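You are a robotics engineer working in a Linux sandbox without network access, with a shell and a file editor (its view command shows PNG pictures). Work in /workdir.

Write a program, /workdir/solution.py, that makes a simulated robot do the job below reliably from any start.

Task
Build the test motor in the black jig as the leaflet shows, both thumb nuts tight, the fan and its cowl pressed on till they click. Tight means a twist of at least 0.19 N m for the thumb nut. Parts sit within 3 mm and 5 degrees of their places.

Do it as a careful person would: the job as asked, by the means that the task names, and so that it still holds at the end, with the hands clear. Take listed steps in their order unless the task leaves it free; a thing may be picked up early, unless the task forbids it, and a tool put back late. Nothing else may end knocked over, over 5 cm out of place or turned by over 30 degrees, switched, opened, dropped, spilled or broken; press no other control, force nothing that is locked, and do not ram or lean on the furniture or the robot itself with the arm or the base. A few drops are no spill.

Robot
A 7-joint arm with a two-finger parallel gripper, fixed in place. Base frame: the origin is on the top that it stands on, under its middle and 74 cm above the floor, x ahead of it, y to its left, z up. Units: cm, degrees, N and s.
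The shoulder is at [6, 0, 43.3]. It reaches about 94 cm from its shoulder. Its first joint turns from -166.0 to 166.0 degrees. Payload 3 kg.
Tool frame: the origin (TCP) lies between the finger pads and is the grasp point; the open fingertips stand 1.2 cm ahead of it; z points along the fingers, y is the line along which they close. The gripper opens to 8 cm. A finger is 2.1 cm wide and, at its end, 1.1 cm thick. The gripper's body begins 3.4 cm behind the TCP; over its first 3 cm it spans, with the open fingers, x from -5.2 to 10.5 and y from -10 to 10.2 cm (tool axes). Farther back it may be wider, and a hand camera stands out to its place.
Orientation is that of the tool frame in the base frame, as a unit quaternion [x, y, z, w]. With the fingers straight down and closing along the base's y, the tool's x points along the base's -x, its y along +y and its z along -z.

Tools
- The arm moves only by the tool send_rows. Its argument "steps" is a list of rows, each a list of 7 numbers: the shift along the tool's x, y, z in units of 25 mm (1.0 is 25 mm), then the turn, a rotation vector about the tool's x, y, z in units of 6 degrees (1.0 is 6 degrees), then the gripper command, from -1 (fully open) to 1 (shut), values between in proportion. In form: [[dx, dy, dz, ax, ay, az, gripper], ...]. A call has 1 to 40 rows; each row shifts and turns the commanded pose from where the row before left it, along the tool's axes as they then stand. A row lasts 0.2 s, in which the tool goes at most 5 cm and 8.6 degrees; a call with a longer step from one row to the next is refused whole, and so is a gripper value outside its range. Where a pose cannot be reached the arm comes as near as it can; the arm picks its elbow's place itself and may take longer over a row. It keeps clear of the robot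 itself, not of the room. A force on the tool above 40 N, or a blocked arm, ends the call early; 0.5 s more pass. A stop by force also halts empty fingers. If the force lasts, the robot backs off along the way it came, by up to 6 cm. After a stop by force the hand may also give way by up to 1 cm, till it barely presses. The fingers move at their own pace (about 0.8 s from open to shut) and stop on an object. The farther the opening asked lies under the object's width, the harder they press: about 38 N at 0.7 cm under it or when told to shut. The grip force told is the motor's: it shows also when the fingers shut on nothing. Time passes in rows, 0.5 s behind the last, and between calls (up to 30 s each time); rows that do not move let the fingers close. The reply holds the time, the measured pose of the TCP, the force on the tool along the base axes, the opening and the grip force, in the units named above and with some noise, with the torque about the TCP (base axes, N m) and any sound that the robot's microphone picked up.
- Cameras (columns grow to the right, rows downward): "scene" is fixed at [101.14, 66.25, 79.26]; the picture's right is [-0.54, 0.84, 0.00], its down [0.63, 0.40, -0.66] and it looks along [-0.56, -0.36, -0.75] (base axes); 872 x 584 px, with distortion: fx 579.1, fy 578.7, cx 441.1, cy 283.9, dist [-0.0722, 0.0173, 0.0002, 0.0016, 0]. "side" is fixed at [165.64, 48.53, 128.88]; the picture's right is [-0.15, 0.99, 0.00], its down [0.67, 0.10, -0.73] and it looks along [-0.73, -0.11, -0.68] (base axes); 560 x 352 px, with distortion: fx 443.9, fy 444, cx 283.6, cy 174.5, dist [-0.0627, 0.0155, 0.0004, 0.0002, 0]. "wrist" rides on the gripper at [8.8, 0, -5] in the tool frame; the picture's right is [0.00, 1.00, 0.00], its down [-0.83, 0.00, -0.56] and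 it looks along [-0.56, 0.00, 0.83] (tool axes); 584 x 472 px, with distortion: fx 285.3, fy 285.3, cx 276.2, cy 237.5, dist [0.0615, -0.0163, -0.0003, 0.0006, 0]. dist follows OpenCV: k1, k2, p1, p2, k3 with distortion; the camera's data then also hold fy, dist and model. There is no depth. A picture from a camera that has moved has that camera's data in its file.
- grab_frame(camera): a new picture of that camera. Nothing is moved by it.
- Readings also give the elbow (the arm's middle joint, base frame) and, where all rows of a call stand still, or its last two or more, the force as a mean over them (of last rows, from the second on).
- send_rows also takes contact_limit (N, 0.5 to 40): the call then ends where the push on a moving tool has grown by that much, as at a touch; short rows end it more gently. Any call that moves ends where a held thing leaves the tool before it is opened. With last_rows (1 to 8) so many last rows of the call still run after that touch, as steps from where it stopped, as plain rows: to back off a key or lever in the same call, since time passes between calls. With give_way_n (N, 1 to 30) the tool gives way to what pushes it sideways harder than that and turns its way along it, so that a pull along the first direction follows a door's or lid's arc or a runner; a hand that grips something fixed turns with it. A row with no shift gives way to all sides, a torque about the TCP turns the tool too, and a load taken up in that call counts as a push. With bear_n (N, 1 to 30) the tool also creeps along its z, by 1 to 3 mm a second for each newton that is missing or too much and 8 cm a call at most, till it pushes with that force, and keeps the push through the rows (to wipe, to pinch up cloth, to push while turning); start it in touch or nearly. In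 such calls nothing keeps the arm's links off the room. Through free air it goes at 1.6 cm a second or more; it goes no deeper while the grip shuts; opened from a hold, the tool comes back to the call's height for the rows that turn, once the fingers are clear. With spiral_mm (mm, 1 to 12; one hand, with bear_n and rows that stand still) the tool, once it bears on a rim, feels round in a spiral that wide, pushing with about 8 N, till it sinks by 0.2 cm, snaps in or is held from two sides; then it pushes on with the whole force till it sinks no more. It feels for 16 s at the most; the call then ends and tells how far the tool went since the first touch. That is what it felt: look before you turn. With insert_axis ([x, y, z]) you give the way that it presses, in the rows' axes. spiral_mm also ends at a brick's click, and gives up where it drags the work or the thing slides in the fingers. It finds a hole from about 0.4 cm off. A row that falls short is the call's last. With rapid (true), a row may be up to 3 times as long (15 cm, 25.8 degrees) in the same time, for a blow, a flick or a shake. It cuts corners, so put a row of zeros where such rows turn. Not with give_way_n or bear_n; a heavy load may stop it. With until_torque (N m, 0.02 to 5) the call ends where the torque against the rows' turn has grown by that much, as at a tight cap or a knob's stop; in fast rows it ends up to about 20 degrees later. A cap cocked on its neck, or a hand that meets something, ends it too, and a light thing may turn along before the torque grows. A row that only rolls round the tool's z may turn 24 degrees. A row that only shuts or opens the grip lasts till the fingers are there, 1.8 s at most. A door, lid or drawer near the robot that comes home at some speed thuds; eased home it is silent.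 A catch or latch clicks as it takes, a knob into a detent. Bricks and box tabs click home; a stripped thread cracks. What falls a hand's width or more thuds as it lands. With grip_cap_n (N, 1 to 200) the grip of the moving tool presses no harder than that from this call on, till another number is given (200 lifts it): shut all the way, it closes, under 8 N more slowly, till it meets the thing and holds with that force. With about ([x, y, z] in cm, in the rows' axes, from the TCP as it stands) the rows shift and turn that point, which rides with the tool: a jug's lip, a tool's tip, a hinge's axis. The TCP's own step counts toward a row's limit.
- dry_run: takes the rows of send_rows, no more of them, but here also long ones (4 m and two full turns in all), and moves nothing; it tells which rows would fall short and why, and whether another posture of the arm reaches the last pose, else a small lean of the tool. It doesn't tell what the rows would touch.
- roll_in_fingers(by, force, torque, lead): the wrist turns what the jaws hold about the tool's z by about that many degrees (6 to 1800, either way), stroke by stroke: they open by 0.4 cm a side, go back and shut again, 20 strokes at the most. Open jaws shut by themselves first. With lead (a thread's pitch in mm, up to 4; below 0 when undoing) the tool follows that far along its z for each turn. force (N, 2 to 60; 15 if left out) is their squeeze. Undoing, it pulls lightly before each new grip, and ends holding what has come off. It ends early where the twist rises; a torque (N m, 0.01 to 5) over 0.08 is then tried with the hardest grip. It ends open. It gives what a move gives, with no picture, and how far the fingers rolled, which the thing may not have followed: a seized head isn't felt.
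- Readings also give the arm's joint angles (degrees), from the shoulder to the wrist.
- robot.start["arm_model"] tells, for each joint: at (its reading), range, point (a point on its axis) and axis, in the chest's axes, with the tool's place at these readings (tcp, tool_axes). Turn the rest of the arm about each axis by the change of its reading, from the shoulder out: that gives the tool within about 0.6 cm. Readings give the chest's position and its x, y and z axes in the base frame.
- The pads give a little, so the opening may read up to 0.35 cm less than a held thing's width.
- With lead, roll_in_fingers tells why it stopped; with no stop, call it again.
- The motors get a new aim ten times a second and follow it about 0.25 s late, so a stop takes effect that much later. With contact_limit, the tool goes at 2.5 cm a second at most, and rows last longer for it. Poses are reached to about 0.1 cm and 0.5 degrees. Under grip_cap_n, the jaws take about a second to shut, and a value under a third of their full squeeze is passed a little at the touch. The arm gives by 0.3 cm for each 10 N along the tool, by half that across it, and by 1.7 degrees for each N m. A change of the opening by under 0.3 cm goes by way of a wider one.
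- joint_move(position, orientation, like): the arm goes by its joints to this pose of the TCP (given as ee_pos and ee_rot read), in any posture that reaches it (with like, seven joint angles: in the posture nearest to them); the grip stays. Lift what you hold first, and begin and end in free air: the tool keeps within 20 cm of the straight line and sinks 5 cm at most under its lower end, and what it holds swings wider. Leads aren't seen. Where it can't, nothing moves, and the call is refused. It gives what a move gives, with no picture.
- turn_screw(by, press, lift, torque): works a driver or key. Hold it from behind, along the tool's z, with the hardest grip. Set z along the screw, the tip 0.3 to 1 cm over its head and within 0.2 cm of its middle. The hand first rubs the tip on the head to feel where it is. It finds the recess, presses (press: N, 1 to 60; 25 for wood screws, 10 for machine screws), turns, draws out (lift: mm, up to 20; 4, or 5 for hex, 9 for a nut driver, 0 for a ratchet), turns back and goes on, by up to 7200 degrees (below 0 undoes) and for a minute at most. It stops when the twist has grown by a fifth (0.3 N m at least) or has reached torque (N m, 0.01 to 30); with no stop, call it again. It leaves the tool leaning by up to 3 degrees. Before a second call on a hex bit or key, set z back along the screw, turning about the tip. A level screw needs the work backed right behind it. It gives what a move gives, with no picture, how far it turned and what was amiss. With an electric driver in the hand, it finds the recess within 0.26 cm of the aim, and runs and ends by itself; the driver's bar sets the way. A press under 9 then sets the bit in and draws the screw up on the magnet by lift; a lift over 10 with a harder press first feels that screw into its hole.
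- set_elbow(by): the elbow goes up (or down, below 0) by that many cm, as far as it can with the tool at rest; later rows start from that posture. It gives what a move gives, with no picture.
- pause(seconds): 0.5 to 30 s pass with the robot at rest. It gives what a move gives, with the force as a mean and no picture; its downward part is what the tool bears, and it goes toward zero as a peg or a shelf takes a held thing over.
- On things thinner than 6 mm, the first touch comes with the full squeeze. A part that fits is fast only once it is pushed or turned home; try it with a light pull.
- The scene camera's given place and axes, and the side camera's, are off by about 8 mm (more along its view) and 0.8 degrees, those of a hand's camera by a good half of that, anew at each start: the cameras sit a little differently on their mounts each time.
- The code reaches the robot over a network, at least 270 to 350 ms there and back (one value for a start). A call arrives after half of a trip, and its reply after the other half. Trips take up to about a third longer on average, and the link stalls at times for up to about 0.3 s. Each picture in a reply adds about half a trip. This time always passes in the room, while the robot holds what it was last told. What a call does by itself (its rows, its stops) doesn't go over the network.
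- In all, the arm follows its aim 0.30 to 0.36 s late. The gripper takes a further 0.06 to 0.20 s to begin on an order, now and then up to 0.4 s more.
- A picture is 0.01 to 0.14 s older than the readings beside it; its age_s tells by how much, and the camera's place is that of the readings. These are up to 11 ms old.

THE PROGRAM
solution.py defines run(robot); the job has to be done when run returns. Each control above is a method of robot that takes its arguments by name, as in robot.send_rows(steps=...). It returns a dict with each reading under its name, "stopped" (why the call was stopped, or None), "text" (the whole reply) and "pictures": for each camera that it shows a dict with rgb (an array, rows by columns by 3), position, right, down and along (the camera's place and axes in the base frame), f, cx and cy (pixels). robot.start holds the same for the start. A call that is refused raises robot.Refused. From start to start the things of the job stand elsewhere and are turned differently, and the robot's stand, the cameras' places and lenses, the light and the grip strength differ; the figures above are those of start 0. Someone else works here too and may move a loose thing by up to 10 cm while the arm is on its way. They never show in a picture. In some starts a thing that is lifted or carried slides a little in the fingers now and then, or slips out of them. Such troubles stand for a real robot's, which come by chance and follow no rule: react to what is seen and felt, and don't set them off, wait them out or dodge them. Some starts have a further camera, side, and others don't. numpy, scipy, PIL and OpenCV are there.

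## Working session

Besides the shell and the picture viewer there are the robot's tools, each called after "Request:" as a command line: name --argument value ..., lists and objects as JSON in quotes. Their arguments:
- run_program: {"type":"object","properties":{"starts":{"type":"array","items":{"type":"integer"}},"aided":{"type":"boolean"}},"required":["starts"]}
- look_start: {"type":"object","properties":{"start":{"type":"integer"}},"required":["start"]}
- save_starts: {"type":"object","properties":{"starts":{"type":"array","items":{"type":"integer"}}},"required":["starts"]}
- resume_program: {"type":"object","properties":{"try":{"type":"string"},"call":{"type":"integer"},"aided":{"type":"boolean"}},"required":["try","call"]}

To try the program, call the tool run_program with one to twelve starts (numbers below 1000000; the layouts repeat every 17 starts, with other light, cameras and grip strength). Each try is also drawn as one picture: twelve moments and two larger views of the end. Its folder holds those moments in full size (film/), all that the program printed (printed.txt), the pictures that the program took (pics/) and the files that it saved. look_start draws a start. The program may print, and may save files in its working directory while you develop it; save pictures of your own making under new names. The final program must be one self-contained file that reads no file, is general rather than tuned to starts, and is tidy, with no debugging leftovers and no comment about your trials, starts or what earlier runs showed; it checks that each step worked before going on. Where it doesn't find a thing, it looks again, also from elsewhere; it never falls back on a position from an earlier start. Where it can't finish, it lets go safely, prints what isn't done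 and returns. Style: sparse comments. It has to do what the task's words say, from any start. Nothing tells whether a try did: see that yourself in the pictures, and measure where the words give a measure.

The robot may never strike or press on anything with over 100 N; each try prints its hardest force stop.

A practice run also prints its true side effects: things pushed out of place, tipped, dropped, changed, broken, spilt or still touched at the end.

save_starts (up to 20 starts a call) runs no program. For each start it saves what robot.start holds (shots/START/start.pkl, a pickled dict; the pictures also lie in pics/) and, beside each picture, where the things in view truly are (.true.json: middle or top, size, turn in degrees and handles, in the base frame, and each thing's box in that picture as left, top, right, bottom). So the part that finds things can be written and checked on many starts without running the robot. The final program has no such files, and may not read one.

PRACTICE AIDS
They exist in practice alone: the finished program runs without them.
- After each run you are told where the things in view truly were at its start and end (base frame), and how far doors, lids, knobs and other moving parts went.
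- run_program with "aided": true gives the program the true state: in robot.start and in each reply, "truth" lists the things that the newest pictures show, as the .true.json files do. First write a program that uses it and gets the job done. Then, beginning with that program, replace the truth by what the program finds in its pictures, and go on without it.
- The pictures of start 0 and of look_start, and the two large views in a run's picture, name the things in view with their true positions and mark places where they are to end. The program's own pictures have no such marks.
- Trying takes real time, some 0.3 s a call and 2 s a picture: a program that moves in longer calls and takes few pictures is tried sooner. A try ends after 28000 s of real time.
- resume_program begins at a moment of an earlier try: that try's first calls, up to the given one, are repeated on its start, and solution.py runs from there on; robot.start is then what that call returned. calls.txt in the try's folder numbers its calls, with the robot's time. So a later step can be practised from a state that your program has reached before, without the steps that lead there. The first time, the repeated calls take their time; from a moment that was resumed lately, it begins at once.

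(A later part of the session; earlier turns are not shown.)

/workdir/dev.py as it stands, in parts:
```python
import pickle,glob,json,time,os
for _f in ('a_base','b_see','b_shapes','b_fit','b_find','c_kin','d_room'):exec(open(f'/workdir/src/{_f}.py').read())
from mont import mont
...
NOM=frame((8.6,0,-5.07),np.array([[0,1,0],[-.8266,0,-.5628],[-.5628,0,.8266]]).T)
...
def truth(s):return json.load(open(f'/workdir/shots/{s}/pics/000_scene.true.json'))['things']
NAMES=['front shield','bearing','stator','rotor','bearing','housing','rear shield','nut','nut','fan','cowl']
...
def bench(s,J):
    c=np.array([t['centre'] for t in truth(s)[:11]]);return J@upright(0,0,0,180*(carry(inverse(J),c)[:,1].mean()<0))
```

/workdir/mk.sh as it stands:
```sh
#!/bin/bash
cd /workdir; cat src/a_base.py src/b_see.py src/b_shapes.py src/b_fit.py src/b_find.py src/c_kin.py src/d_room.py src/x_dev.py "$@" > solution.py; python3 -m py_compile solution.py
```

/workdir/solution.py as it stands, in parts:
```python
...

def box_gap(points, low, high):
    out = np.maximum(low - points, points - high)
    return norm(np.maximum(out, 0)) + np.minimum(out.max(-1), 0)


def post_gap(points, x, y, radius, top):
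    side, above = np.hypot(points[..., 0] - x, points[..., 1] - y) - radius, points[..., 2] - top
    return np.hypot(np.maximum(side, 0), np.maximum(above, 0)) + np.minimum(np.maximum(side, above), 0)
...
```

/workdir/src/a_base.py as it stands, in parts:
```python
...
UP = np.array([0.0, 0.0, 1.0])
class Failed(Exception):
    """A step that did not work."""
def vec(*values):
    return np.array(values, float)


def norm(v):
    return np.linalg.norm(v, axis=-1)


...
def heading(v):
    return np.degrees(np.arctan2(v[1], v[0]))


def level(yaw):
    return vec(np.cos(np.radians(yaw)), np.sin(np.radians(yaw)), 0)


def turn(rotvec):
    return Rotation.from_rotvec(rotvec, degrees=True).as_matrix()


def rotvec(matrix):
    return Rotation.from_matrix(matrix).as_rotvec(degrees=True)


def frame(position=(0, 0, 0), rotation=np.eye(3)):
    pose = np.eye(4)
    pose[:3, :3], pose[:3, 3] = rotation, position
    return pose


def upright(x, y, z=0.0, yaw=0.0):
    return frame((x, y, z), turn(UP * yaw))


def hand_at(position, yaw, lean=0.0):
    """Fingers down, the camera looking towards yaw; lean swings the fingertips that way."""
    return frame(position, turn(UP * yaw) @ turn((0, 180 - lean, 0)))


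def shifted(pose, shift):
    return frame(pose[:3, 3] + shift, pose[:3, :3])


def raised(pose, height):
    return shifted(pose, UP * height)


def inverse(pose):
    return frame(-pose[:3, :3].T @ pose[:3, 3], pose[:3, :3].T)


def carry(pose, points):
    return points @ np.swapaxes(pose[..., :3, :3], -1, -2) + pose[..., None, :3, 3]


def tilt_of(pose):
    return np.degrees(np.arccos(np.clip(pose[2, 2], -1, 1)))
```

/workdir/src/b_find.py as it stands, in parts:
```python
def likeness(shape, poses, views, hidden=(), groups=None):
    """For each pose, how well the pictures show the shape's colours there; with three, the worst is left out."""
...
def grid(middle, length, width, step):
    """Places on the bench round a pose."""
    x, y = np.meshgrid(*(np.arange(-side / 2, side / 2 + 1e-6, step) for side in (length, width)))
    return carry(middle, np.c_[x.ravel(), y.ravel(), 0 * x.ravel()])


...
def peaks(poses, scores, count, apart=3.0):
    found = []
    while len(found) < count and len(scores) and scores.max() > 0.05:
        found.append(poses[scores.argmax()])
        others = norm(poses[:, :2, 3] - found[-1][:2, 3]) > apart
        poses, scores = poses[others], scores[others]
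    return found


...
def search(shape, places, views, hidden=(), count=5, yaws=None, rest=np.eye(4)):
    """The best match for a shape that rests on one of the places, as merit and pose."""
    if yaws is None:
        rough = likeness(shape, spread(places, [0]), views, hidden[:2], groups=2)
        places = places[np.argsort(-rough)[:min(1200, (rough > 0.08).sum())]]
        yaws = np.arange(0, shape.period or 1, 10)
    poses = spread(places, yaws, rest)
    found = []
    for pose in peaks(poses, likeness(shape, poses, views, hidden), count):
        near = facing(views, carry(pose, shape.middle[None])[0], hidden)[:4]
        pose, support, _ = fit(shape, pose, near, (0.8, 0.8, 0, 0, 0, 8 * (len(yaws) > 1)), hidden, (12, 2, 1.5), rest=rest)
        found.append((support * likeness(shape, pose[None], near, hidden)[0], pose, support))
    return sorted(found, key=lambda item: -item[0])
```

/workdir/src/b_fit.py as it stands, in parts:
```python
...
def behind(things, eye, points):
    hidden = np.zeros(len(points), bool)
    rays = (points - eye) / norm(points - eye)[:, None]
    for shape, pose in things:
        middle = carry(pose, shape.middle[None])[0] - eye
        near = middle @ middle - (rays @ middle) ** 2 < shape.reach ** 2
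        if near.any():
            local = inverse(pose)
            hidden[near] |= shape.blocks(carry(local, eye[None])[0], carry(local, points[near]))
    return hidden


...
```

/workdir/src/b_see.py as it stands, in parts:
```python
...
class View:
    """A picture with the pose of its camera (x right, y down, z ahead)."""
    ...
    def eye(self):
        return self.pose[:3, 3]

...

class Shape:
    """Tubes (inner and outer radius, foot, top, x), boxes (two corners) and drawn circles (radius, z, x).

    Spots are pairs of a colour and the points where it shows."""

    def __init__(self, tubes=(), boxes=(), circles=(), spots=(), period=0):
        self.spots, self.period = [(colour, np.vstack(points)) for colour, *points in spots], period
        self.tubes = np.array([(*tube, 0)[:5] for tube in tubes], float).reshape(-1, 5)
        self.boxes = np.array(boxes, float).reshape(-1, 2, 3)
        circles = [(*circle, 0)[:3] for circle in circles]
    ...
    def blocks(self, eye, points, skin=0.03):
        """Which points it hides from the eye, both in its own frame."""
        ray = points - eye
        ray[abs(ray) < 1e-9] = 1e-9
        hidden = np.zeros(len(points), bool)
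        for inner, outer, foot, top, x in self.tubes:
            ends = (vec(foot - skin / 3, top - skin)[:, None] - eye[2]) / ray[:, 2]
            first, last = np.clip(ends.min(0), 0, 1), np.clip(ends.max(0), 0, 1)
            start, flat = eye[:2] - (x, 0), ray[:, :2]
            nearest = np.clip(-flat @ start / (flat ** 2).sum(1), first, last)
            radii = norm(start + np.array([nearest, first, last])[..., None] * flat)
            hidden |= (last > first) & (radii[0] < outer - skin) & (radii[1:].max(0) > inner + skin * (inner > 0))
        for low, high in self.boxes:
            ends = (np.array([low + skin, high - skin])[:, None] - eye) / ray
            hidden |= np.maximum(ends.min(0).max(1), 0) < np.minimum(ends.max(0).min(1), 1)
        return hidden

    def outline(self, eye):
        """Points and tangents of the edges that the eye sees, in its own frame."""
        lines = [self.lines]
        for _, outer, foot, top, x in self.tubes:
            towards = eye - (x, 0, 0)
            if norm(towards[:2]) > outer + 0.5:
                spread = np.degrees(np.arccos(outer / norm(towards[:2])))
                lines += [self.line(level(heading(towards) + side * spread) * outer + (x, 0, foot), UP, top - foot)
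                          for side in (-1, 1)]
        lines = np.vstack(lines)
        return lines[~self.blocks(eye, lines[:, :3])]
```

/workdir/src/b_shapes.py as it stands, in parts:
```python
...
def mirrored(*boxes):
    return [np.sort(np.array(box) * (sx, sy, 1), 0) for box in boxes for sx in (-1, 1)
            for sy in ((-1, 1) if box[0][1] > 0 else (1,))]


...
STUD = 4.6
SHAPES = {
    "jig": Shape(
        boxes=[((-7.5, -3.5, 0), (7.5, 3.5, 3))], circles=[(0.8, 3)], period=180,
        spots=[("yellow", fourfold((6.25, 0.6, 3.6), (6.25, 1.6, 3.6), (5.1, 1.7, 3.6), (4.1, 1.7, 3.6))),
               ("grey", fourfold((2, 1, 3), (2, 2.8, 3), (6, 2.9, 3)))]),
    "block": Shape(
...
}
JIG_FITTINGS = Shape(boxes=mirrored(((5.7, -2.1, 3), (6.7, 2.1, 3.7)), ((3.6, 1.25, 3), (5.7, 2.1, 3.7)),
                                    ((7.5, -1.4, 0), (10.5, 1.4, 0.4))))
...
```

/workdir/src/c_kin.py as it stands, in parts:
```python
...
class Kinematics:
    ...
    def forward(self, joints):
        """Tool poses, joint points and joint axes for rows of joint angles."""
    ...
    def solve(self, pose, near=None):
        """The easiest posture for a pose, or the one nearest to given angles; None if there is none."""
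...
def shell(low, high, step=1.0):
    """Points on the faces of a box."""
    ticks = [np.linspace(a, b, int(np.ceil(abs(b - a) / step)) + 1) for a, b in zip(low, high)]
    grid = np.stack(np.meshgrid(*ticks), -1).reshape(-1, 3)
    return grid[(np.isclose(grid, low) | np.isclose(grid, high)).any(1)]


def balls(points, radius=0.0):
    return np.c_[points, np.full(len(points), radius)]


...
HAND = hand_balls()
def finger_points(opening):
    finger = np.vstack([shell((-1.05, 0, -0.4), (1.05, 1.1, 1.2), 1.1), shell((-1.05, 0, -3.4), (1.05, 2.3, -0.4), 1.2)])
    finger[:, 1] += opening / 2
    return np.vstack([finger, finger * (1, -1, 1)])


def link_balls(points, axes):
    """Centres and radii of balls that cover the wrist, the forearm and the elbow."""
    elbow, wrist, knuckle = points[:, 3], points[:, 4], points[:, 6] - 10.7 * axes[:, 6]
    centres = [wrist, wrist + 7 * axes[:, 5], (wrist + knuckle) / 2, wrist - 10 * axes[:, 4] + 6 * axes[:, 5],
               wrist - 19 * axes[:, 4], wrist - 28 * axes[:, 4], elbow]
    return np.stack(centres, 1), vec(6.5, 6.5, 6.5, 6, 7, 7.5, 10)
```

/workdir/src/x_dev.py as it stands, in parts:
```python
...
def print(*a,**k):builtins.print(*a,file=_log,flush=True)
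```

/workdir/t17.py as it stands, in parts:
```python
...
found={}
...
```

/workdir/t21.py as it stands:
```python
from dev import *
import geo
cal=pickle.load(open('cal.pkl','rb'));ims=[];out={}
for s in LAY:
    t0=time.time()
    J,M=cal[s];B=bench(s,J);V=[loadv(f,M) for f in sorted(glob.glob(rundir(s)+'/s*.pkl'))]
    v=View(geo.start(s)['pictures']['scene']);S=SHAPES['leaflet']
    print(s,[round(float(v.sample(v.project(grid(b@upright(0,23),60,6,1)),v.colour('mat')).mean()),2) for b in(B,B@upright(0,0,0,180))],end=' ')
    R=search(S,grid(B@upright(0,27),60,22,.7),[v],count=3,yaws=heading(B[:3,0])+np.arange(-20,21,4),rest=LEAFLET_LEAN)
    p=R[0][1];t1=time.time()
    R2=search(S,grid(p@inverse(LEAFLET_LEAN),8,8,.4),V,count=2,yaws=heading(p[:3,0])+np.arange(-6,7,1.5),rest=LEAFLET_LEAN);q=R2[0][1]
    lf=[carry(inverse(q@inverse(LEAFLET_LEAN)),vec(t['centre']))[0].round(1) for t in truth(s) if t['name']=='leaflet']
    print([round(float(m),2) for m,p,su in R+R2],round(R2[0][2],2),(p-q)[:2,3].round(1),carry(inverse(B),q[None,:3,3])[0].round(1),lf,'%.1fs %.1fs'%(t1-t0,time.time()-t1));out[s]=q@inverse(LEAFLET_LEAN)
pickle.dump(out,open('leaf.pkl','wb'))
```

```bash
cd /workdir
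python3 - <<'E'
s=open('src/b_see.py').read()
s=s.replace('''    def outline(self, eye):''','''    def gap(self, points):
        """The distance of points in its own frame from it, with the tubes taken as solid."""
        gaps = [box_gap(points, low, high) for low, high in self.boxes]
        for _, outer, foot, top, x in self.tubes:
            flat = np.stack([np.hypot(points[..., 0] - x, points[..., 1]), points[..., 2]], -1)
            gaps.append(box_gap(flat, (-outer, foot), (outer, top)))
        return np.min(gaps, 0)

    def outline(self, eye):''')
s=s.replace('''class Shape:
''','''def box_gap(points, low, high):
    out = np.maximum(low - points, points - high)
    return norm(np.maximum(out, 0)) + np.minimum(out.max(-1), 0)


class Shape:
''')
open('src/b_see.py','w').write(s)
s=open('src/b_shapes.py').read()
a=s.index("JIG_FITTINGS")
s=s[:a]+'''SHAPES.update({
    "jig fittings": Shape(boxes=mirrored(((5.7, -2.1, 3), (6.7, 2.1, 3.7)), ((3.6, 1.25, 3), (5.7, 2.1, 3.7)),
                                         ((7.5, -1.4, 0), (10.5, 1.4, 0.6)))),
    "stand": Shape(boxes=[((-20, -12.9, 6.7), (14.65, 21.7, 10.25)), ((-20, 11.5, 10), (-9, 22.5, 120))],
                   tubes=[(0, 10.8, 0, 7), (0, 7.5, 10, 48, 6), (0, 9.5, 10, 24, -2)]),
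    "leaflet room": Shape(boxes=[((-22, -1, -2), (22, 20, 30.7))]),
    "wall": Shape(boxes=[((-70, 45, 0), (70, 55, 110))]),
    "unseen": Shape(boxes=[((-50, -18, 0), (50, 32, 11.5))]),
})
LEAFLET_LEAN = frame((0, 0, 0.6), turn((-30, 0, 0)))


class Thing:
    def __init__(self, kind, pose=None, loose=False):
        self.kind, self.shape, self.pose, self.loose = kind, SHAPES[kind], pose, loose

    @property
    def middle(self):
        return carry(self.pose, self.shape.middle[None])[0]

    def local(self, points):
        return (points - self.pose[:3, 3]) @ self.pose[:3, :3]
'''
open('src/b_shapes.py','w').write(s)
s=open('src/b_fit.py').read()
a=s.index("    for shape, pose in things:");b=s.index("    return hidden\n")
s=s[:a]+'''    for thing in things:
        middle = thing.middle - eye
        near = middle @ middle - (rays @ middle) ** 2 < thing.shape.reach ** 2
        if near.any():
            hidden[near] |= thing.shape.blocks(thing.local(eye), thing.local(points[near]))
'''+s[b:]
open('src/b_fit.py','w').write(s)
s=open('src/b_find.py').read()
s=s.replace('''        found.append((support * likeness(shape, pose[None], near, hidden)[0], pose, support))
    return sorted(found, key=lambda item: -item[0])
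''','''        found.append((support * likeness(shape, pose[None], near, hidden)[0], pose))
    return max(found, key=lambda item: item[0])
''').replace("    found = []\n    for pose in peaks","    found = [(0.0, None)]\n    for pose in peaks")
s=s.replace("views, hidden[:2], groups=2)","views, hidden, groups=2)")
open('src/b_find.py','w').write(s)
E
cat > src/d_room.py <<'E'


# ---------------------------------------------------------------- moving

def gaps(things, points, far=12.0):
    """The distance of each point from the nearest of the things, up to far."""
    gap = np.full(points.shape[:-1], far)
    for thing in things:
        near = norm(points - thing.middle) < thing.shape.reach + far
        if near.any():
            gap[near] = np.minimum(gap[near], thing.shape.gap(thing.local(points[near])))
    return gap


class Slipped(Failed):
    """The part has left the fingers."""


class Arm:
    def __init__(self, robot, things):
        self.robot, self.things = robot, things
        self.kinematics = Kinematics(robot.start)
        self.opening = 8.0
        self.load = np.zeros((0, 3))
        self.hub = vec(45, 0, 0)
        self.note(robot.start)
        self.pose = self.measured

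    def note(self, reply):
        self.reply = reply
        self.measured = frame(reply["ee_pos"], Rotation.from_quat(reply["ee_rot"]).as_matrix())
        self.joints = vec(*reply["joint angles"])
        self.width = reply["grip_width"]
        self.force = vec(*reply.get("mean force", reply["contact_force"]))

    def obstacles(self, skip=()):
        return [thing for thing in self.things if thing.pose is not None and thing not in skip]

    def clearance(self, joints, opening=None, skip=(), load=None):
        """For rows of joint angles, the least gap to the room; the bench counts 2 cm lower."""
        tool, points, axes = self.kinematics.forward(np.atleast_2d(joints))
        fingers = finger_points(self.width if opening is None else opening)
        hand = np.vstack([HAND, balls(fingers), balls(self.load if load is None else load)])
        centres, radii = link_balls(points, axes)
        centres = np.concatenate([carry(tool, hand[:, :3]), centres], 1)
        radii = np.r_[hand[:, 3], radii]
        floor = (centres[..., 2] - radii).min(1)
        room = (gaps(self.obstacles(skip), centres, 14.0) - radii).min(1)
        return np.minimum(room, np.where(floor > 0.08, floor + 2, floor - 0.1))

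    def posture(self, pose, near=None):
        return self.kinematics.solve(pose, near)

    def postures(self, poses):
        """Joint angles that follow a list of poses without a change of posture, or None."""
        path = []
        for pose in poses:
            joints = self.posture(pose, path[-1] if path else None)
            if joints is None or path and abs(joints - path[-1]).max() > 40:
                return None
            path.append(joints)
        return np.array(path)

    def routes(self, goal, joints):
        yield [(goal, joints)]
        here = self.pose
        lowest = min(here[2, 3], goal[2, 3])
        for height in [lowest + 3, lowest + 6, lowest + 10, lowest + 15, 26, 33, 40]:
            ends = [raised(p, max(0, height - p[2, 3])) for p in (here, goal)]
            vias = [(p, self.posture(p, q)) for p, q, end in zip(ends, (self.joints, joints), (here, goal))
                    if p[2, 3] > end[2, 3] + 0.5]
            yield vias + [(goal, joints)]
            if height > 25:
                middle = hand_at(self.hub + UP * height, heading(self.hub))
                split = int(ends[0][2, 3] > here[2, 3] + 0.5)
                yield vias[:split] + [(middle, self.posture(middle))] + vias[split:] + [(goal, joints)]

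    def travel(self, goal, joints=None, margin=2.0):
        """Goes through free air to a pose, by the first route that keeps clear of the room."""
        joints = self.posture(goal) if joints is None else joints
        if joints is None:
            raise Failed("a pose is out of reach")
        enough = min(margin, self.clearance([self.joints, joints]).min() - 0.15)
        best, best_gap = None, -np.inf
        for route in self.routes(goal, joints):
            if all(q is not None for _, q in route):
                stops = [self.joints] + [q for _, q in route]
                sweep = [np.linspace(a, b, int(abs(b - a).max() / 2) + 2) for a, b in zip(stops, stops[1:])]
                gap = self.clearance(np.vstack(sweep)).min()
                if gap > best_gap:
                    best, best_gap = route, gap
                if gap >= enough:
                    break
        if best_gap < min(enough, 0.3):
            raise Failed("no clear way for the arm")
        for pose, q in best:
            self.jump(pose, q)

    def jump(self, pose, joints=None):
        """One move by the joints; it ends more exactly than rows do."""
        joints = self.joints if joints is None else joints
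        try:
            self.note(self.robot.joint_move(position=pose[:3, 3].tolist(), like=joints.tolist(),
                                            orientation=Rotation.from_matrix(pose[:3, :3]).as_quat().tolist()))
        except self.robot.Refused as refusal:
            raise Failed(f"a move was refused: {refusal}")
        self.pose = self.measured if self.reply["stopped"] else pose
        self.check_load()
        if self.reply["stopped"]:
            raise Failed(f"a move was stopped: {self.reply['stopped']}")

    def check_load(self):
        if len(self.load) and self.opening == 0 and self.width < 0.3:
            self.pose = self.measured
            raise Slipped("the part slipped out of the fingers")

    def rows(self, rows, **options):
        grip = float(np.clip(1 - self.opening / 4, -1, 1))
        self.note(self.robot.send_rows(steps=[[*map(float, row), grip] for row in rows], **options))
        self.check_load()

    def slide(self, goal, pace=2.0, **options):
        """Goes straight to a pose, pace cm a row; tells whether it got there without a stop."""
        start = self.pose
        shift, spin = goal[:3, 3] - start[:3, 3], rotvec(start[:3, :3].T @ goal[:3, :3])
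        count = int(np.clip(np.ceil(max(norm(shift) / pace, norm(spin) / 6)), 1, 40))
        self.rows([[*(shift @ start[:3, :3] @ turn(spin * i / count) / count / 2.5), *(spin / count / 6)]
                   for i in range(count)], **options)
        if self.reply["stopped"]:
            done = (self.measured[:3, 3] - start[:3, 3]) @ shift / max(shift @ shift, 1e-6)
            goal = frame(start[:3, 3] + shift * done, start[:3, :3] @ turn(spin * np.clip(done, 0, 1)))
        self.pose = goal
        return not self.reply["stopped"]

    def grip(self, opening, **options):
        self.opening = opening
        self.rows([[0] * 6], **options)

    def feel(self):
        self.note(self.robot.pause(seconds=0.5))
        return self.force
E
cat > src/e_plan.py <<'E'


# ---------------------------------------------------------------- planning grasps

# Where a part is gripped (x and z on it), how wide it is there, and the hand's headings against its long axis.
GRIPS = {
    "front shield": (STUD, 7.1, 1.1, (90, 270)),
    "bearing": (0, 1.4, 2.6, None),
    "stator": (0, 5.0, 4.6, None),
    "rotor": (0, 9.6, 1.0, None),
    "housing": (0, 5.8, 5.6, None),
    "rear shield": (0, 1.6, 5.7, (0, 180)),
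    "nut": (0, 2.7, 2.5, None),
    "fan": (0, 2.25, 1.6, None),
    "cowl": (0, 2.3, 5.7, None),
}
ANY_HEADING = range(0, 360, 10)
ANY_LEAN = 0, -15, 15, -30, 30, -42, 42, -52, -58


def grips(kind, lean, headings=None):
    """Poses of the hand in the frame of a part that stands upright."""
    x, z, _, own = GRIPS[kind]
    sin, cos = abs(np.sin(np.radians(lean))), np.cos(np.radians(lean))
    z = max(z, 1.2 * cos + 1.05 * sin + 0.15)
    back = -np.sign(lean) * max(1.2 * sin - 1.05 * cos, 0)
    return [hand_at(vec(end, 0, z) + back * level(yaw), yaw, lean)
            for end in {x, -x} for yaw in headings or own or ANY_HEADING]


class Reach:
    """A pose of the hand at a part, with a straight way out of it."""

    def __init__(self, arm, pose, way, opening, skip):
        self.pose, self.way, self.opening = pose, way, opening
        self.above = shifted(pose, way)
        self.joints = arm.postures([shifted(pose, way * share) for share in (0, 0.3, 0.6, 1)])
        self.gap = -np.inf
        if self.joints is not None:
            self.gap = arm.clearance(self.joints, opening, skip, np.zeros((0, 3))).min()


def ways_out(part, pose, opening):
    """Straight moves that take the open fingers clear of a part: up, or backwards for a leaning hand."""
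    directions = [UP]
    if pose[2, 2] > -0.8:
        back = -pose[:3, 2] * (1, 1, 0) / norm(pose[:2, 2])
        directions += [0.6 * UP + 0.8 * back, 0.2 * UP + 0.98 * back]
    between = carry(pose, shell((-1.05, -opening / 2 - 1, -3), (1.05, opening / 2 + 1, 1.2)))
    for direction in directions:
        lengths = np.arange(2, 14, 0.25)
        clear = gaps([part], between + lengths[:, None, None] * direction).min(1) > 1.5
        yield direction * lengths[clear.argmax()]


def best_reach(arm, part, poses, opening, skip=(), enough=1.5):
    """Of some poses of the hand at a part, the one with the most room and the easiest posture; or None."""
    options = []
    for pose in poses:
        body = carry(pose, HAND[:, :3])
        if (gaps([part], body) - HAND[:, 3]).min() < 0.1:
            continue
        joints = arm.posture(pose)
        if joints is not None:
            gap = arm.clearance(joints, opening, (part, *skip), np.zeros((0, 3)))[0]
            ease = 1e-3 * (abs(joints[2]) + abs(joints[4]) / 2 + abs(joints[6] - arm.kinematics.at[6]) / 3)
            options.append((min(gap, enough) - ease, ease, pose))
    best, best_merit = None, -np.inf
    for merit, ease, pose in sorted(options, key=lambda option: -option[0]):
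        if merit <= max(best_merit, -0.2):
            break
        for way in ways_out(part, pose, opening):
            reach = Reach(arm, pose, way, opening, (part, *skip))
            if min(reach.gap, enough) - ease > best_merit + 0.05:
                best, best_merit = reach, min(reach.gap, enough) - ease
    return best if best and best.gap > 0 else None
E
sed -i "s/'d_room')/'d_room','e_plan')/" dev.py
cat > t22.py <<'E'
from dev import *
import geo,sys
cal=pickle.load(open('cal.pkl','rb'))
cal[15]=(upright(39.6,31.11,0,45),NOM)
class R:pass
def world(s):
    J=cal[s][0];B=bench(s,J)
    v=View(geo.start(s)['pictures']['scene'])
    Js=search(SHAPES['jig'],grid(J,10,10,.5),[v],count=1)[1];Bs=Js if Js[:3,0]@B[:3,0]>0 else Js@upright(0,0,0,180)
    L=search(SHAPES['leaflet'],grid(Bs@upright(0,27),60,22,.7),[v],count=2,yaws=heading(B[:3,0])+np.arange(-20,21,4),rest=LEAFLET_LEAN)[1]
    return B,B@inverse(Bs)@L
if not os.path.exists('worlds.pkl'):pickle.dump({s:world(s) for s in range(17)},open('worlds.pkl','wb'))
W=pickle.load(open('worlds.pkl','rb'))
def setup(s):
    B,L=W[s]
    parts=[Thing(n,upright(*t['centre'][:2],0,t['yaw']),True) for t,n in zip(truth(s),NAMES)]
    things=[Thing('stand',np.eye(4)),Thing('jig',B),Thing('jig fittings',B),Thing('block',B@upright(13,15.5)),Thing('leaflet room',L),Thing('wall',B)]+parts
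    r=R();r.start=geo.start(s);arm=Arm(r,things);arm.hub=B[:3,3]
    return arm,parts,B
SEATS=[(0,3),(0,3.75),(0,4),(0,1.6),(0,9.25),(0,4),(0,9.9),(4.6,11.2),(-4.6,11.2),(0,11.6),(0,11.2)]
if __name__=='__main__':
  for s in range(17):
    t0=time.time();arm,parts,B=setup(s);out=[]
    lf=[carry(inverse(W[s][1]@inverse(LEAFLET_LEAN)),vec(t['centre']))[0].round(1) for t in truth(s) if t['name']=='leaflet']
    for i,p in enumerate(parts):
        op=min(8,GRIPS[p.kind][2]+1.6);txt=''
        for lean in ((-52,) if i==1 else ())+ANY_LEAN:
            r=best_reach(arm,p,[p.pose@g for g in grips(p.kind,lean)],op)
            if r:txt+='%d:%.1f '%(lean,r.gap)
            if r and r.gap>.6:break
        p.pose=B@upright(SEATS[i][0],0,SEATS[i][1])
        r=best_reach(arm,p,[p.pose@g for g in grips(p.kind,-52*(i==1))],GRIPS[p.kind][2]+.6)
        out.append(p.kind[:3]+' '+(txt or 'NONE ')+('>%.1f'%r.gap if r else '>NONE'))
    print(s,' | '.join(out),lf,'%.0fs'%(time.time()-t0))
E
python3 t22.py
```

```text
Traceback (most recent call last):
  File "/workdir/t22.py", line 23, in <module>
    t0=time.time();arm,parts,B=setup(s);out=[]
                               ~~~~~^^^
  File "/workdir/t22.py", line 18, in setup
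    r=R();r.start=geo.start(s);arm=Arm(r,things);arm.hub=B[:3,3]
                                   ~~~^^^^^^^^^^
  File "<string>", line 22, in __init__
  File "<string>", line 30, in __init__
KeyError: 'arm_model'
```

```bash
cd /workdir && python3 - <<'E'
import pickle
d=pickle.load(open('armstart.pkl','rb'));print(d.keys())
E
sed -i "s/r.start=geo.start(s);/r.start={**geo.start(s),**pickle.load(open('armstart.pkl','rb'))};/" t22.py && python3 t22.py
```

```text
dict_keys(['arm_model', 'chest position'])
0 fro 0:4.0 >4.0 | bea NONE >NONE | sta 0:2.8 >1.1 | rot 0:1.9 >1.0 | bea 0:0.3 -15:1.0 >0.3 | hou 0:0.6 >NONE | rea -30:2.1 >0.4 | nut 0:1.5 >1.3 | nut 0:2.0 >1.3 | fan 0:3.0 >0.7 | cow 0:3.1 >1.0 [] 8s
1 fro 0:4.0 >4.0 | bea -52:0.6 >NONE | sta -15:3.5 >1.1 | rot 0:3.2 >1.0 | bea 0:2.2 >0.3 | hou -15:4.0 >NONE | rea 0:1.4 >0.4 | nut -15:0.1 -30:2.7 >1.3 | nut 0:2.3 >1.3 | fan -52:1.3 >0.7 | cow 0:3.1 >1.0 [array([ 0.4,  8.8, 13.3])] 8s
2 fro 0:4.0 >4.0 | bea -52:1.6 >NONE | sta 0:4.0 >1.1 | rot 0:2.5 >1.0 | bea 0:1.7 >0.3 | hou 0:4.0 >NONE | rea -42:0.1 >0.4 | nut 0:0.6 >1.3 | nut -15:1.9 >1.3 | fan -15:0.5 15:1.7 >0.7 | cow 0:2.4 >1.0 [] 7s
3 fro 0:2.9 >4.0 | bea -52:1.6 >NONE | sta 0:2.1 >1.1 | rot 0:4.0 >1.0 | bea 0:1.1 >0.3 | hou 0:2.1 >NONE | rea 0:2.4 >0.4 | nut -30:3.1 >1.3 | nut 15:0.8 >1.3 | fan 0:2.2 >0.7 | cow 0:3.1 >1.0 [array([ 0. ,  9.9, 13.3])] 7s
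4 fro 0:3.9 >4.0 | bea -52:1.7 >NONE | sta 0:2.8 >1.1 | rot -15:4.0 >1.0 | bea 0:2.2 >0.3 | hou 0:4.0 >NONE | rea 0:2.1 >0.4 | nut 0:1.8 >1.3 | nut 0:1.6 >1.3 | fan -30:0.2 30:0.2 -42:1.0 >0.7 | cow 0:2.5 >1.0 [array([-0.4, 10. , 13.3])] 7s
5 fro 0:3.9 >4.0 | bea -52:2.1 >NONE | sta 0:3.2 >1.1 | rot 0:2.2 >1.0 | bea 0:1.7 >0.3 | hou 0:4.0 >NONE | rea NONE >0.4 | nut -42:0.6 >1.3 | nut 0:1.9 >1.3 | fan NONE >0.7 | cow -15:1.6 >1.0 [] 10s
6 fro 0:3.2 >4.0 | bea -52:2.1 >NONE | sta -15:1.7 >1.1 | rot 0:4.0 >1.0 | bea 0:0.1 -15:0.0 15:1.5 >0.3 | hou 0:1.5 >NONE | rea 0:1.7 >0.4 | nut 0:2.8 >1.3 | nut 0:2.2 >1.3 | fan 0:3.0 >0.7 | cow -15:2.9 >1.0 [array([ 0.3,  9.4, 13.3])] 7s
7 fro 0:4.0 >4.0 | bea -15:0.0 15:0.3 >NONE | sta 0:4.0 >1.1 | rot 0:4.0 >1.0 | bea 0:0.3 -15:2.1 >0.3 | hou 0:3.2 >NONE | rea 0:2.2 >0.4 | nut -52:0.1 -58:1.1 >1.3 | nut -15:2.4 >1.3 | fan 0:3.0 >0.7 | cow 0:1.7 >1.0 [] 9s
8 fro 0:4.0 >3.9 | bea -52:1.4 >NONE | sta 0:4.0 >1.1 | rot 0:2.3 >1.0 | bea 0:1.9 >0.3 | hou 0:4.0 >NONE | rea NONE >0.4 | nut NONE >1.3 | nut -15:2.8 >1.3 | fan 0:1.6 >0.7 | cow 0:2.0 >1.0 [array([-0.8,  9.8, 13.3])] 7s
9 fro 0:4.0 >4.0 | bea -52:2.1 >NONE | sta 0:2.4 >1.1 | rot 0:4.0 >1.0 | bea 0:1.3 >0.3 | hou -30:4.0 >NONE | rea 0:0.3 -15:1.1 >0.4 | nut -15:1.8 >1.3 | nut 0:1.3 >1.3 | fan 0:2.0 >0.7 | cow 0:2.2 >1.0 [] 7s
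10 fro 0:3.7 >4.0 | bea -52:1.6 >NONE | sta 0:2.2 >1.1 | rot 0:4.0 >1.0 | bea 0:0.3 -15:1.5 >0.3 | hou 0:4.0 >NONE | rea 0:2.4 >0.4 | nut 0:2.9 >1.3 | nut 0:3.5 >1.3 | fan -15:2.8 >0.7 | cow 0:3.1 >1.0 [array([-0.2,  9.3, 13.3])] 6s
11 fro 0:4.0 >4.0 | bea -52:2.1 >NONE | sta -15:4.0 >1.1 | rot 0:2.1 >1.0 | bea 0:2.2 >0.3 | hou 0:4.0 >NONE | rea -15:0.4 15:0.4 >0.4 | nut 0:2.0 >1.3 | nut 0:3.5 >1.3 | fan NONE >0.7 | cow -15:1.6 >1.0 [array([ 0.5,  9.6, 13.3])] 7s
12 fro 0:4.0 >4.0 | bea -15:2.1 >NONE | sta 0:2.5 >1.1 | rot 0:3.0 >1.0 | bea 0:1.8 >0.3 | hou 0:4.0 >NONE | rea 0:0.7 >0.4 | nut 0:3.5 >1.3 | nut 0:1.8 >1.3 | fan NONE >0.7 | cow 0:1.8 >1.0 [] 7s
13 fro 0:3.7 >4.0 | bea -52:2.1 >NONE | sta -15:4.0 >1.1 | rot 0:4.0 >1.0 | bea 0:1.7 >0.3 | hou 0:4.0 >NONE | rea 15:0.1 -30:0.3 30:0.4 -42:0.6 >0.4 | nut 0:3.2 >1.3 | nut 0:2.1 >1.3 | fan 0:1.8 >0.7 | cow 0:1.7 >1.0 [array([-0.9,  8.2, 13.3])] 6s
14 fro 0:4.0 >4.0 | bea -52:2.1 >NONE | sta -15:4.0 >1.1 | rot 0:4.0 >1.0 | bea 0:1.2 >0.3 | hou 0:2.1 >NONE | rea -42:0.1 >0.4 | nut 0:2.6 >1.3 | nut 0:1.6 >1.3 | fan NONE >0.7 | cow 0:2.2 >1.0 [] 8s
15 fro 0:3.6 >4.0 | bea -52:1.6 >NONE | sta 0:1.9 >1.1 | rot 0:2.7 >1.0 | bea 0:1.5 >0.3 | hou 0:2.0 >NONE | rea 0:2.4 >0.4 | nut 0:0.4 -15:0.1 15:1.7 >1.3 | nut 0:2.2 >1.3 | fan 0:1.6 >0.7 | cow 0:3.1 >1.0 [] 7s
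16 fro 0:4.0 >4.0 | bea -52:1.1 >NONE | sta 0:3.4 >1.1 | rot 0:4.0 >1.0 | bea 0:1.6 >0.3 | hou 0:1.7 >NONE | rea NONE >0.4 | nut 0:2.7 >1.3 | nut 0:1.8 >1.3 | fan 0:2.0 >0.7 | cow 0:1.7 >1.0 [] 6s
```

```bash
cd /workdir && cat > src/e_plan.py <<'E'


# ---------------------------------------------------------------- planning grasps

ANY_HEADING = range(0, 360, 10)
ANY_LEAN = 0, -15, 15, -30, 30, -42, 42, -52, -58

# Where a part is gripped (x and z on it), its width there and the hand's headings against its long axis.
# The first grip is the one to mount it with; the others serve to move it.
GRIPS = {
    "front shield": [(STUD, 7.1, 1.1, (90, 270)), (STUD, 7.1, 1.1, (45, 65, 115, 135, 225, 245, 295, 315))],
    "bearing": [(0, 1.45, 2.6, ANY_HEADING)],
    "stator": [(0, 5.0, 4.6, ANY_HEADING)],
    "rotor": [(0, 9.6, 1.0, ANY_HEADING)],
    "housing": [(0, 6.5, 5.6, ANY_HEADING)],
    "rear shield": [(0, 1.6, 5.7, (0, 180)), (0, 1.6, 5.7, (20, 38, 142, 160, 200, 218, 322, 340)), (4.3, 1.4, 2.4, (0, 180))],
    "nut": [(0, 2.7, 2.5, ANY_HEADING)],
    "fan": [(0, 2.25, 1.6, ANY_HEADING)],
    "cowl": [(0, 2.3, 5.7, ANY_HEADING)],
}


def hand_poses(grip, lean):
    """Poses of the hand in the frame of a part that stands upright."""
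    x, z, _, headings = grip
    sin, cos = abs(np.sin(np.radians(lean))), np.cos(np.radians(lean))
    z = max(z, 1.2 * cos + 1.05 * sin + 0.22)
    back = -np.sign(lean) * max(1.2 * sin - 1.05 * cos, 0)
    return [hand_at(vec(end, 0, z) + back * level(yaw), yaw, lean) for end in {x, -x} for yaw in headings]


class Reach:
    """A pose of the hand at a part, with a straight way out of it."""

    def __init__(self, arm, part, pose, way, opening, skip):
        self.pose, self.way, self.opening = pose, way, opening
        self.above, self.held = shifted(pose, way), inverse(pose) @ part.pose
        self.joints = arm.postures([shifted(pose, way * share) for share in (0, 0.3, 0.6, 1)])
        self.gap = -np.inf
        if self.joints is not None:
            self.gap = arm.clearance(self.joints, opening, (part, *skip), NO_LOAD).min()


def ways_out(part, pose, opening):
    """Straight moves that take the open fingers clear of a part: up, or backwards for a leaning hand."""
    directions = [UP]
    if pose[2, 2] > -0.8:
        back = -pose[:3, 2] * (1, 1, 0) / norm(pose[:2, 2])
        directions += [0.6 * UP + 0.8 * back, 0.2 * UP + 0.98 * back]
    between = carry(pose, shell((-1.05, -opening / 2 - 1, -3), (1.05, opening / 2 + 1, 1.2)))
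    for direction in directions:
        lengths = np.arange(2, 14, 0.25)
        clear = gaps([part], between + lengths[:, None, None] * direction).min(1) > 1.5
        yield direction * lengths[clear.argmax()]


def best_reach(arm, part, poses, opening, skip=(), enough=1.5):
    """Of some poses of the hand at a part, the one with the most room and the easiest posture; or None."""
    options = []
    for pose in poses:
        joints = arm.posture(pose)
        if joints is not None and (gaps([part], carry(pose, HAND[:, :3])) - HAND[:, 3]).min() > 0.1:
            gap = arm.clearance(joints, opening, (part, *skip), NO_LOAD)[0]
            strain = 2e-3 * (abs(joints[2]) + abs(joints[4]) / 2 + abs(joints[6] - arm.kinematics.at[6]) / 3)
            options.append((min(gap, enough) - strain, gap, strain, pose))
    best, best_merit = None, -np.inf
    for merit, gap, strain, pose in sorted(options, key=lambda option: -option[0]):
        if gap > 0 and merit > best_merit + 0.05:
            for way in ways_out(part, pose, opening):
                reach = Reach(arm, part, pose, way, opening, skip)
                if reach.gap > 0 and min(reach.gap, enough) - strain > best_merit + 0.05:
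                    best, best_merit = reach, min(reach.gap, enough) - strain
    return best


def plan_grasp(arm, part, grips, leans, good=0.7, skip=()):
    """The first of the grasps with a good gap round it, or else the roomiest; None if there is none."""
    best = None
    for lean in leans:
        for grip in grips:
            poses = [part.pose @ pose for pose in hand_poses(grip, lean)]
            reach = best_reach(arm, part, poses, min(grip[2] + 1.5, 8), skip)
            if reach and (not best or reach.gap > best.gap):
                best, best.width = reach, grip[2]
            if best and best.gap > good:
                return best
    return best
E
python3 - <<'E'
s=open('/workdir/src/d_room.py').read()
s=s.replace("class Slipped(Failed):","NO_LOAD = np.zeros((0, 3))\n\n\nclass Slipped(Failed):").replace("self.load = np.zeros((0, 3))","self.load = NO_LOAD")
open('/workdir/src/d_room.py','w').write(s)
s=open('/workdir/t22.py').read()
a=s.index("        op=min(8");b=s.index("        out.append")
s=s[:a]+'''        r=plan_grasp(arm,p,GRIPS[p.kind][:1],[-52*(i==1)]);txt='%.1f '%r.gap if r else '- '
        if not r or r.gap<.5:
            r=plan_grasp(arm,p,GRIPS[p.kind],ANY_LEAN);txt+='S%d:%.1f '%(180-tilt_of(r.pose),r.gap) if r else 'NONE '
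        p.pose=B@upright(SEATS[i][0],0,SEATS[i][1])
        r=best_reach(arm,p,[p.pose@g for g in hand_poses(GRIPS[p.kind][0],-52*(i==1))],GRIPS[p.kind][0][2]+.6,skip=parts[:1]*(i==1))
'''+s[b:]
s=s.replace("('>%.1f'%r.gap if r else '>NONE')","(('>%.1f'%r.gap if i in(1,5) else '') if r else '>NONE')").replace(",lf,'",",'")
open('/workdir/t22.py','w').write(s)
E
python3 t22.py
```

```text
0 fro 4.0  | bea - NONE >1.0 | sta 2.8  | rot 1.9  | bea 0.3 S15:1.0  | hou 1.3 >0.2 | rea - S15:2.2  | nut 1.5  | nut 2.0  | fan 3.0  | cow 3.1  9s
1 fro 4.0  | bea 0.7 >1.0 | sta - S14:3.5  | rot 3.2  | bea 2.2  | hou - S15:4.0 >0.2 | rea 1.4  | nut - S30:2.7  | nut 2.3  | fan - S52:1.3  | cow 3.1  8s
2 fro 4.0  | bea 1.6 >1.0 | sta 4.0  | rot 2.5  | bea 1.8  | hou 4.0 >0.2 | rea - S14:1.6  | nut 0.6  | nut - S15:1.5  | fan - S14:1.7  | cow 2.4  7s
3 fro 2.9  | bea 1.6 >1.0 | sta 2.1  | rot 4.0  | bea 1.1  | hou 1.6 >0.2 | rea 2.4  | nut - S30:3.1  | nut - S15:0.8  | fan 2.2  | cow 3.1  7s
4 fro 4.0  | bea 1.7 >1.0 | sta 2.8  | rot - S15:4.0  | bea 2.2  | hou 4.0 >0.2 | rea 2.1  | nut 1.8  | nut 1.6  | fan - S41:1.0  | cow 2.5  7s
5 fro 3.9  | bea 2.2 >1.0 | sta 3.2  | rot 2.2  | bea 1.7  | hou 4.0 >0.2 | rea - S42:1.4  | nut - S42:0.6  | nut 1.9  | fan - NONE  | cow - S15:1.6  10s
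6 fro 3.2  | bea 2.2 >1.0 | sta - S15:1.7  | rot 4.0  | bea 0.1 S15:1.5  | hou 1.5 >0.2 | rea 1.7  | nut 2.8  | nut 2.2  | fan 3.0  | cow - S14:2.9  8s
7 fro 4.0  | bea - S15:0.3 >1.0 | sta 4.0  | rot 4.0  | bea 0.3 S15:2.1  | hou 3.5 >0.2 | rea 2.2  | nut - S57:1.1  | nut - S15:2.4  | fan 3.0  | cow 1.7  11s
8 fro 4.0  | bea 1.4 >1.0 | sta 4.0  | rot 2.3  | bea 1.9  | hou 4.0 >0.2 | rea - S52:0.3  | nut - NONE  | nut - S15:2.8  | fan 1.6  | cow 2.0  9s
9 fro 4.0  | bea 2.2 >1.0 | sta 2.4  | rot 4.0  | bea 1.3  | hou - S30:4.0 >0.2 | rea 0.2 S0:1.6  | nut - S15:1.8  | nut 1.3  | fan 2.0  | cow 2.2  7s
10 fro 3.7  | bea 1.6 >1.0 | sta 2.2  | rot 4.0  | bea 0.3 S15:1.5  | hou 4.0 >0.2 | rea 2.4  | nut 2.9  | nut 3.5  | fan - S15:2.8  | cow 3.1  7s
11 fro 4.0  | bea 2.2 >1.0 | sta - S15:4.0  | rot 2.1  | bea 2.2  | hou 4.0 >0.2 | rea - S15:0.9  | nut 2.0  | nut 3.5  | fan - NONE  | cow - S15:1.6  8s
12 fro 4.0  | bea 0.0 S15:2.2 >1.0 | sta 2.5  | rot 3.0  | bea 1.9  | hou 4.0 >0.2 | rea 0.7  | nut 3.5  | nut 1.8  | fan - NONE  | cow 1.8  8s
13 fro 3.7  | bea 2.2 >1.0 | sta - S15:4.0  | rot 4.0  | bea 1.7  | hou 4.0 >0.2 | rea - S15:2.2  | nut 3.2  | nut 2.1  | fan 1.8  | cow 1.7  6s
14 fro 4.0  | bea 2.2 >1.0 | sta - S14:4.0  | rot 4.0  | bea 1.2  | hou 1.8 >0.2 | rea - S0:1.4  | nut 2.6  | nut 1.7  | fan - NONE  | cow 2.2  8s
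15 fro 3.6  | bea 1.6 >1.0 | sta 1.9  | rot 2.7  | bea 1.5  | hou 2.0 >0.2 | rea 2.4  | nut 0.4 S15:1.7  | nut 2.3  | fan 1.6  | cow 3.1  7s
16 fro 4.0  | bea 1.2 >1.0 | sta 3.4  | rot 4.0  | bea 1.6  | hou 1.9 >0.2 | rea - S41:1.1  | nut 2.7  | nut 1.8  | fan 2.0  | cow 1.7  7s
```

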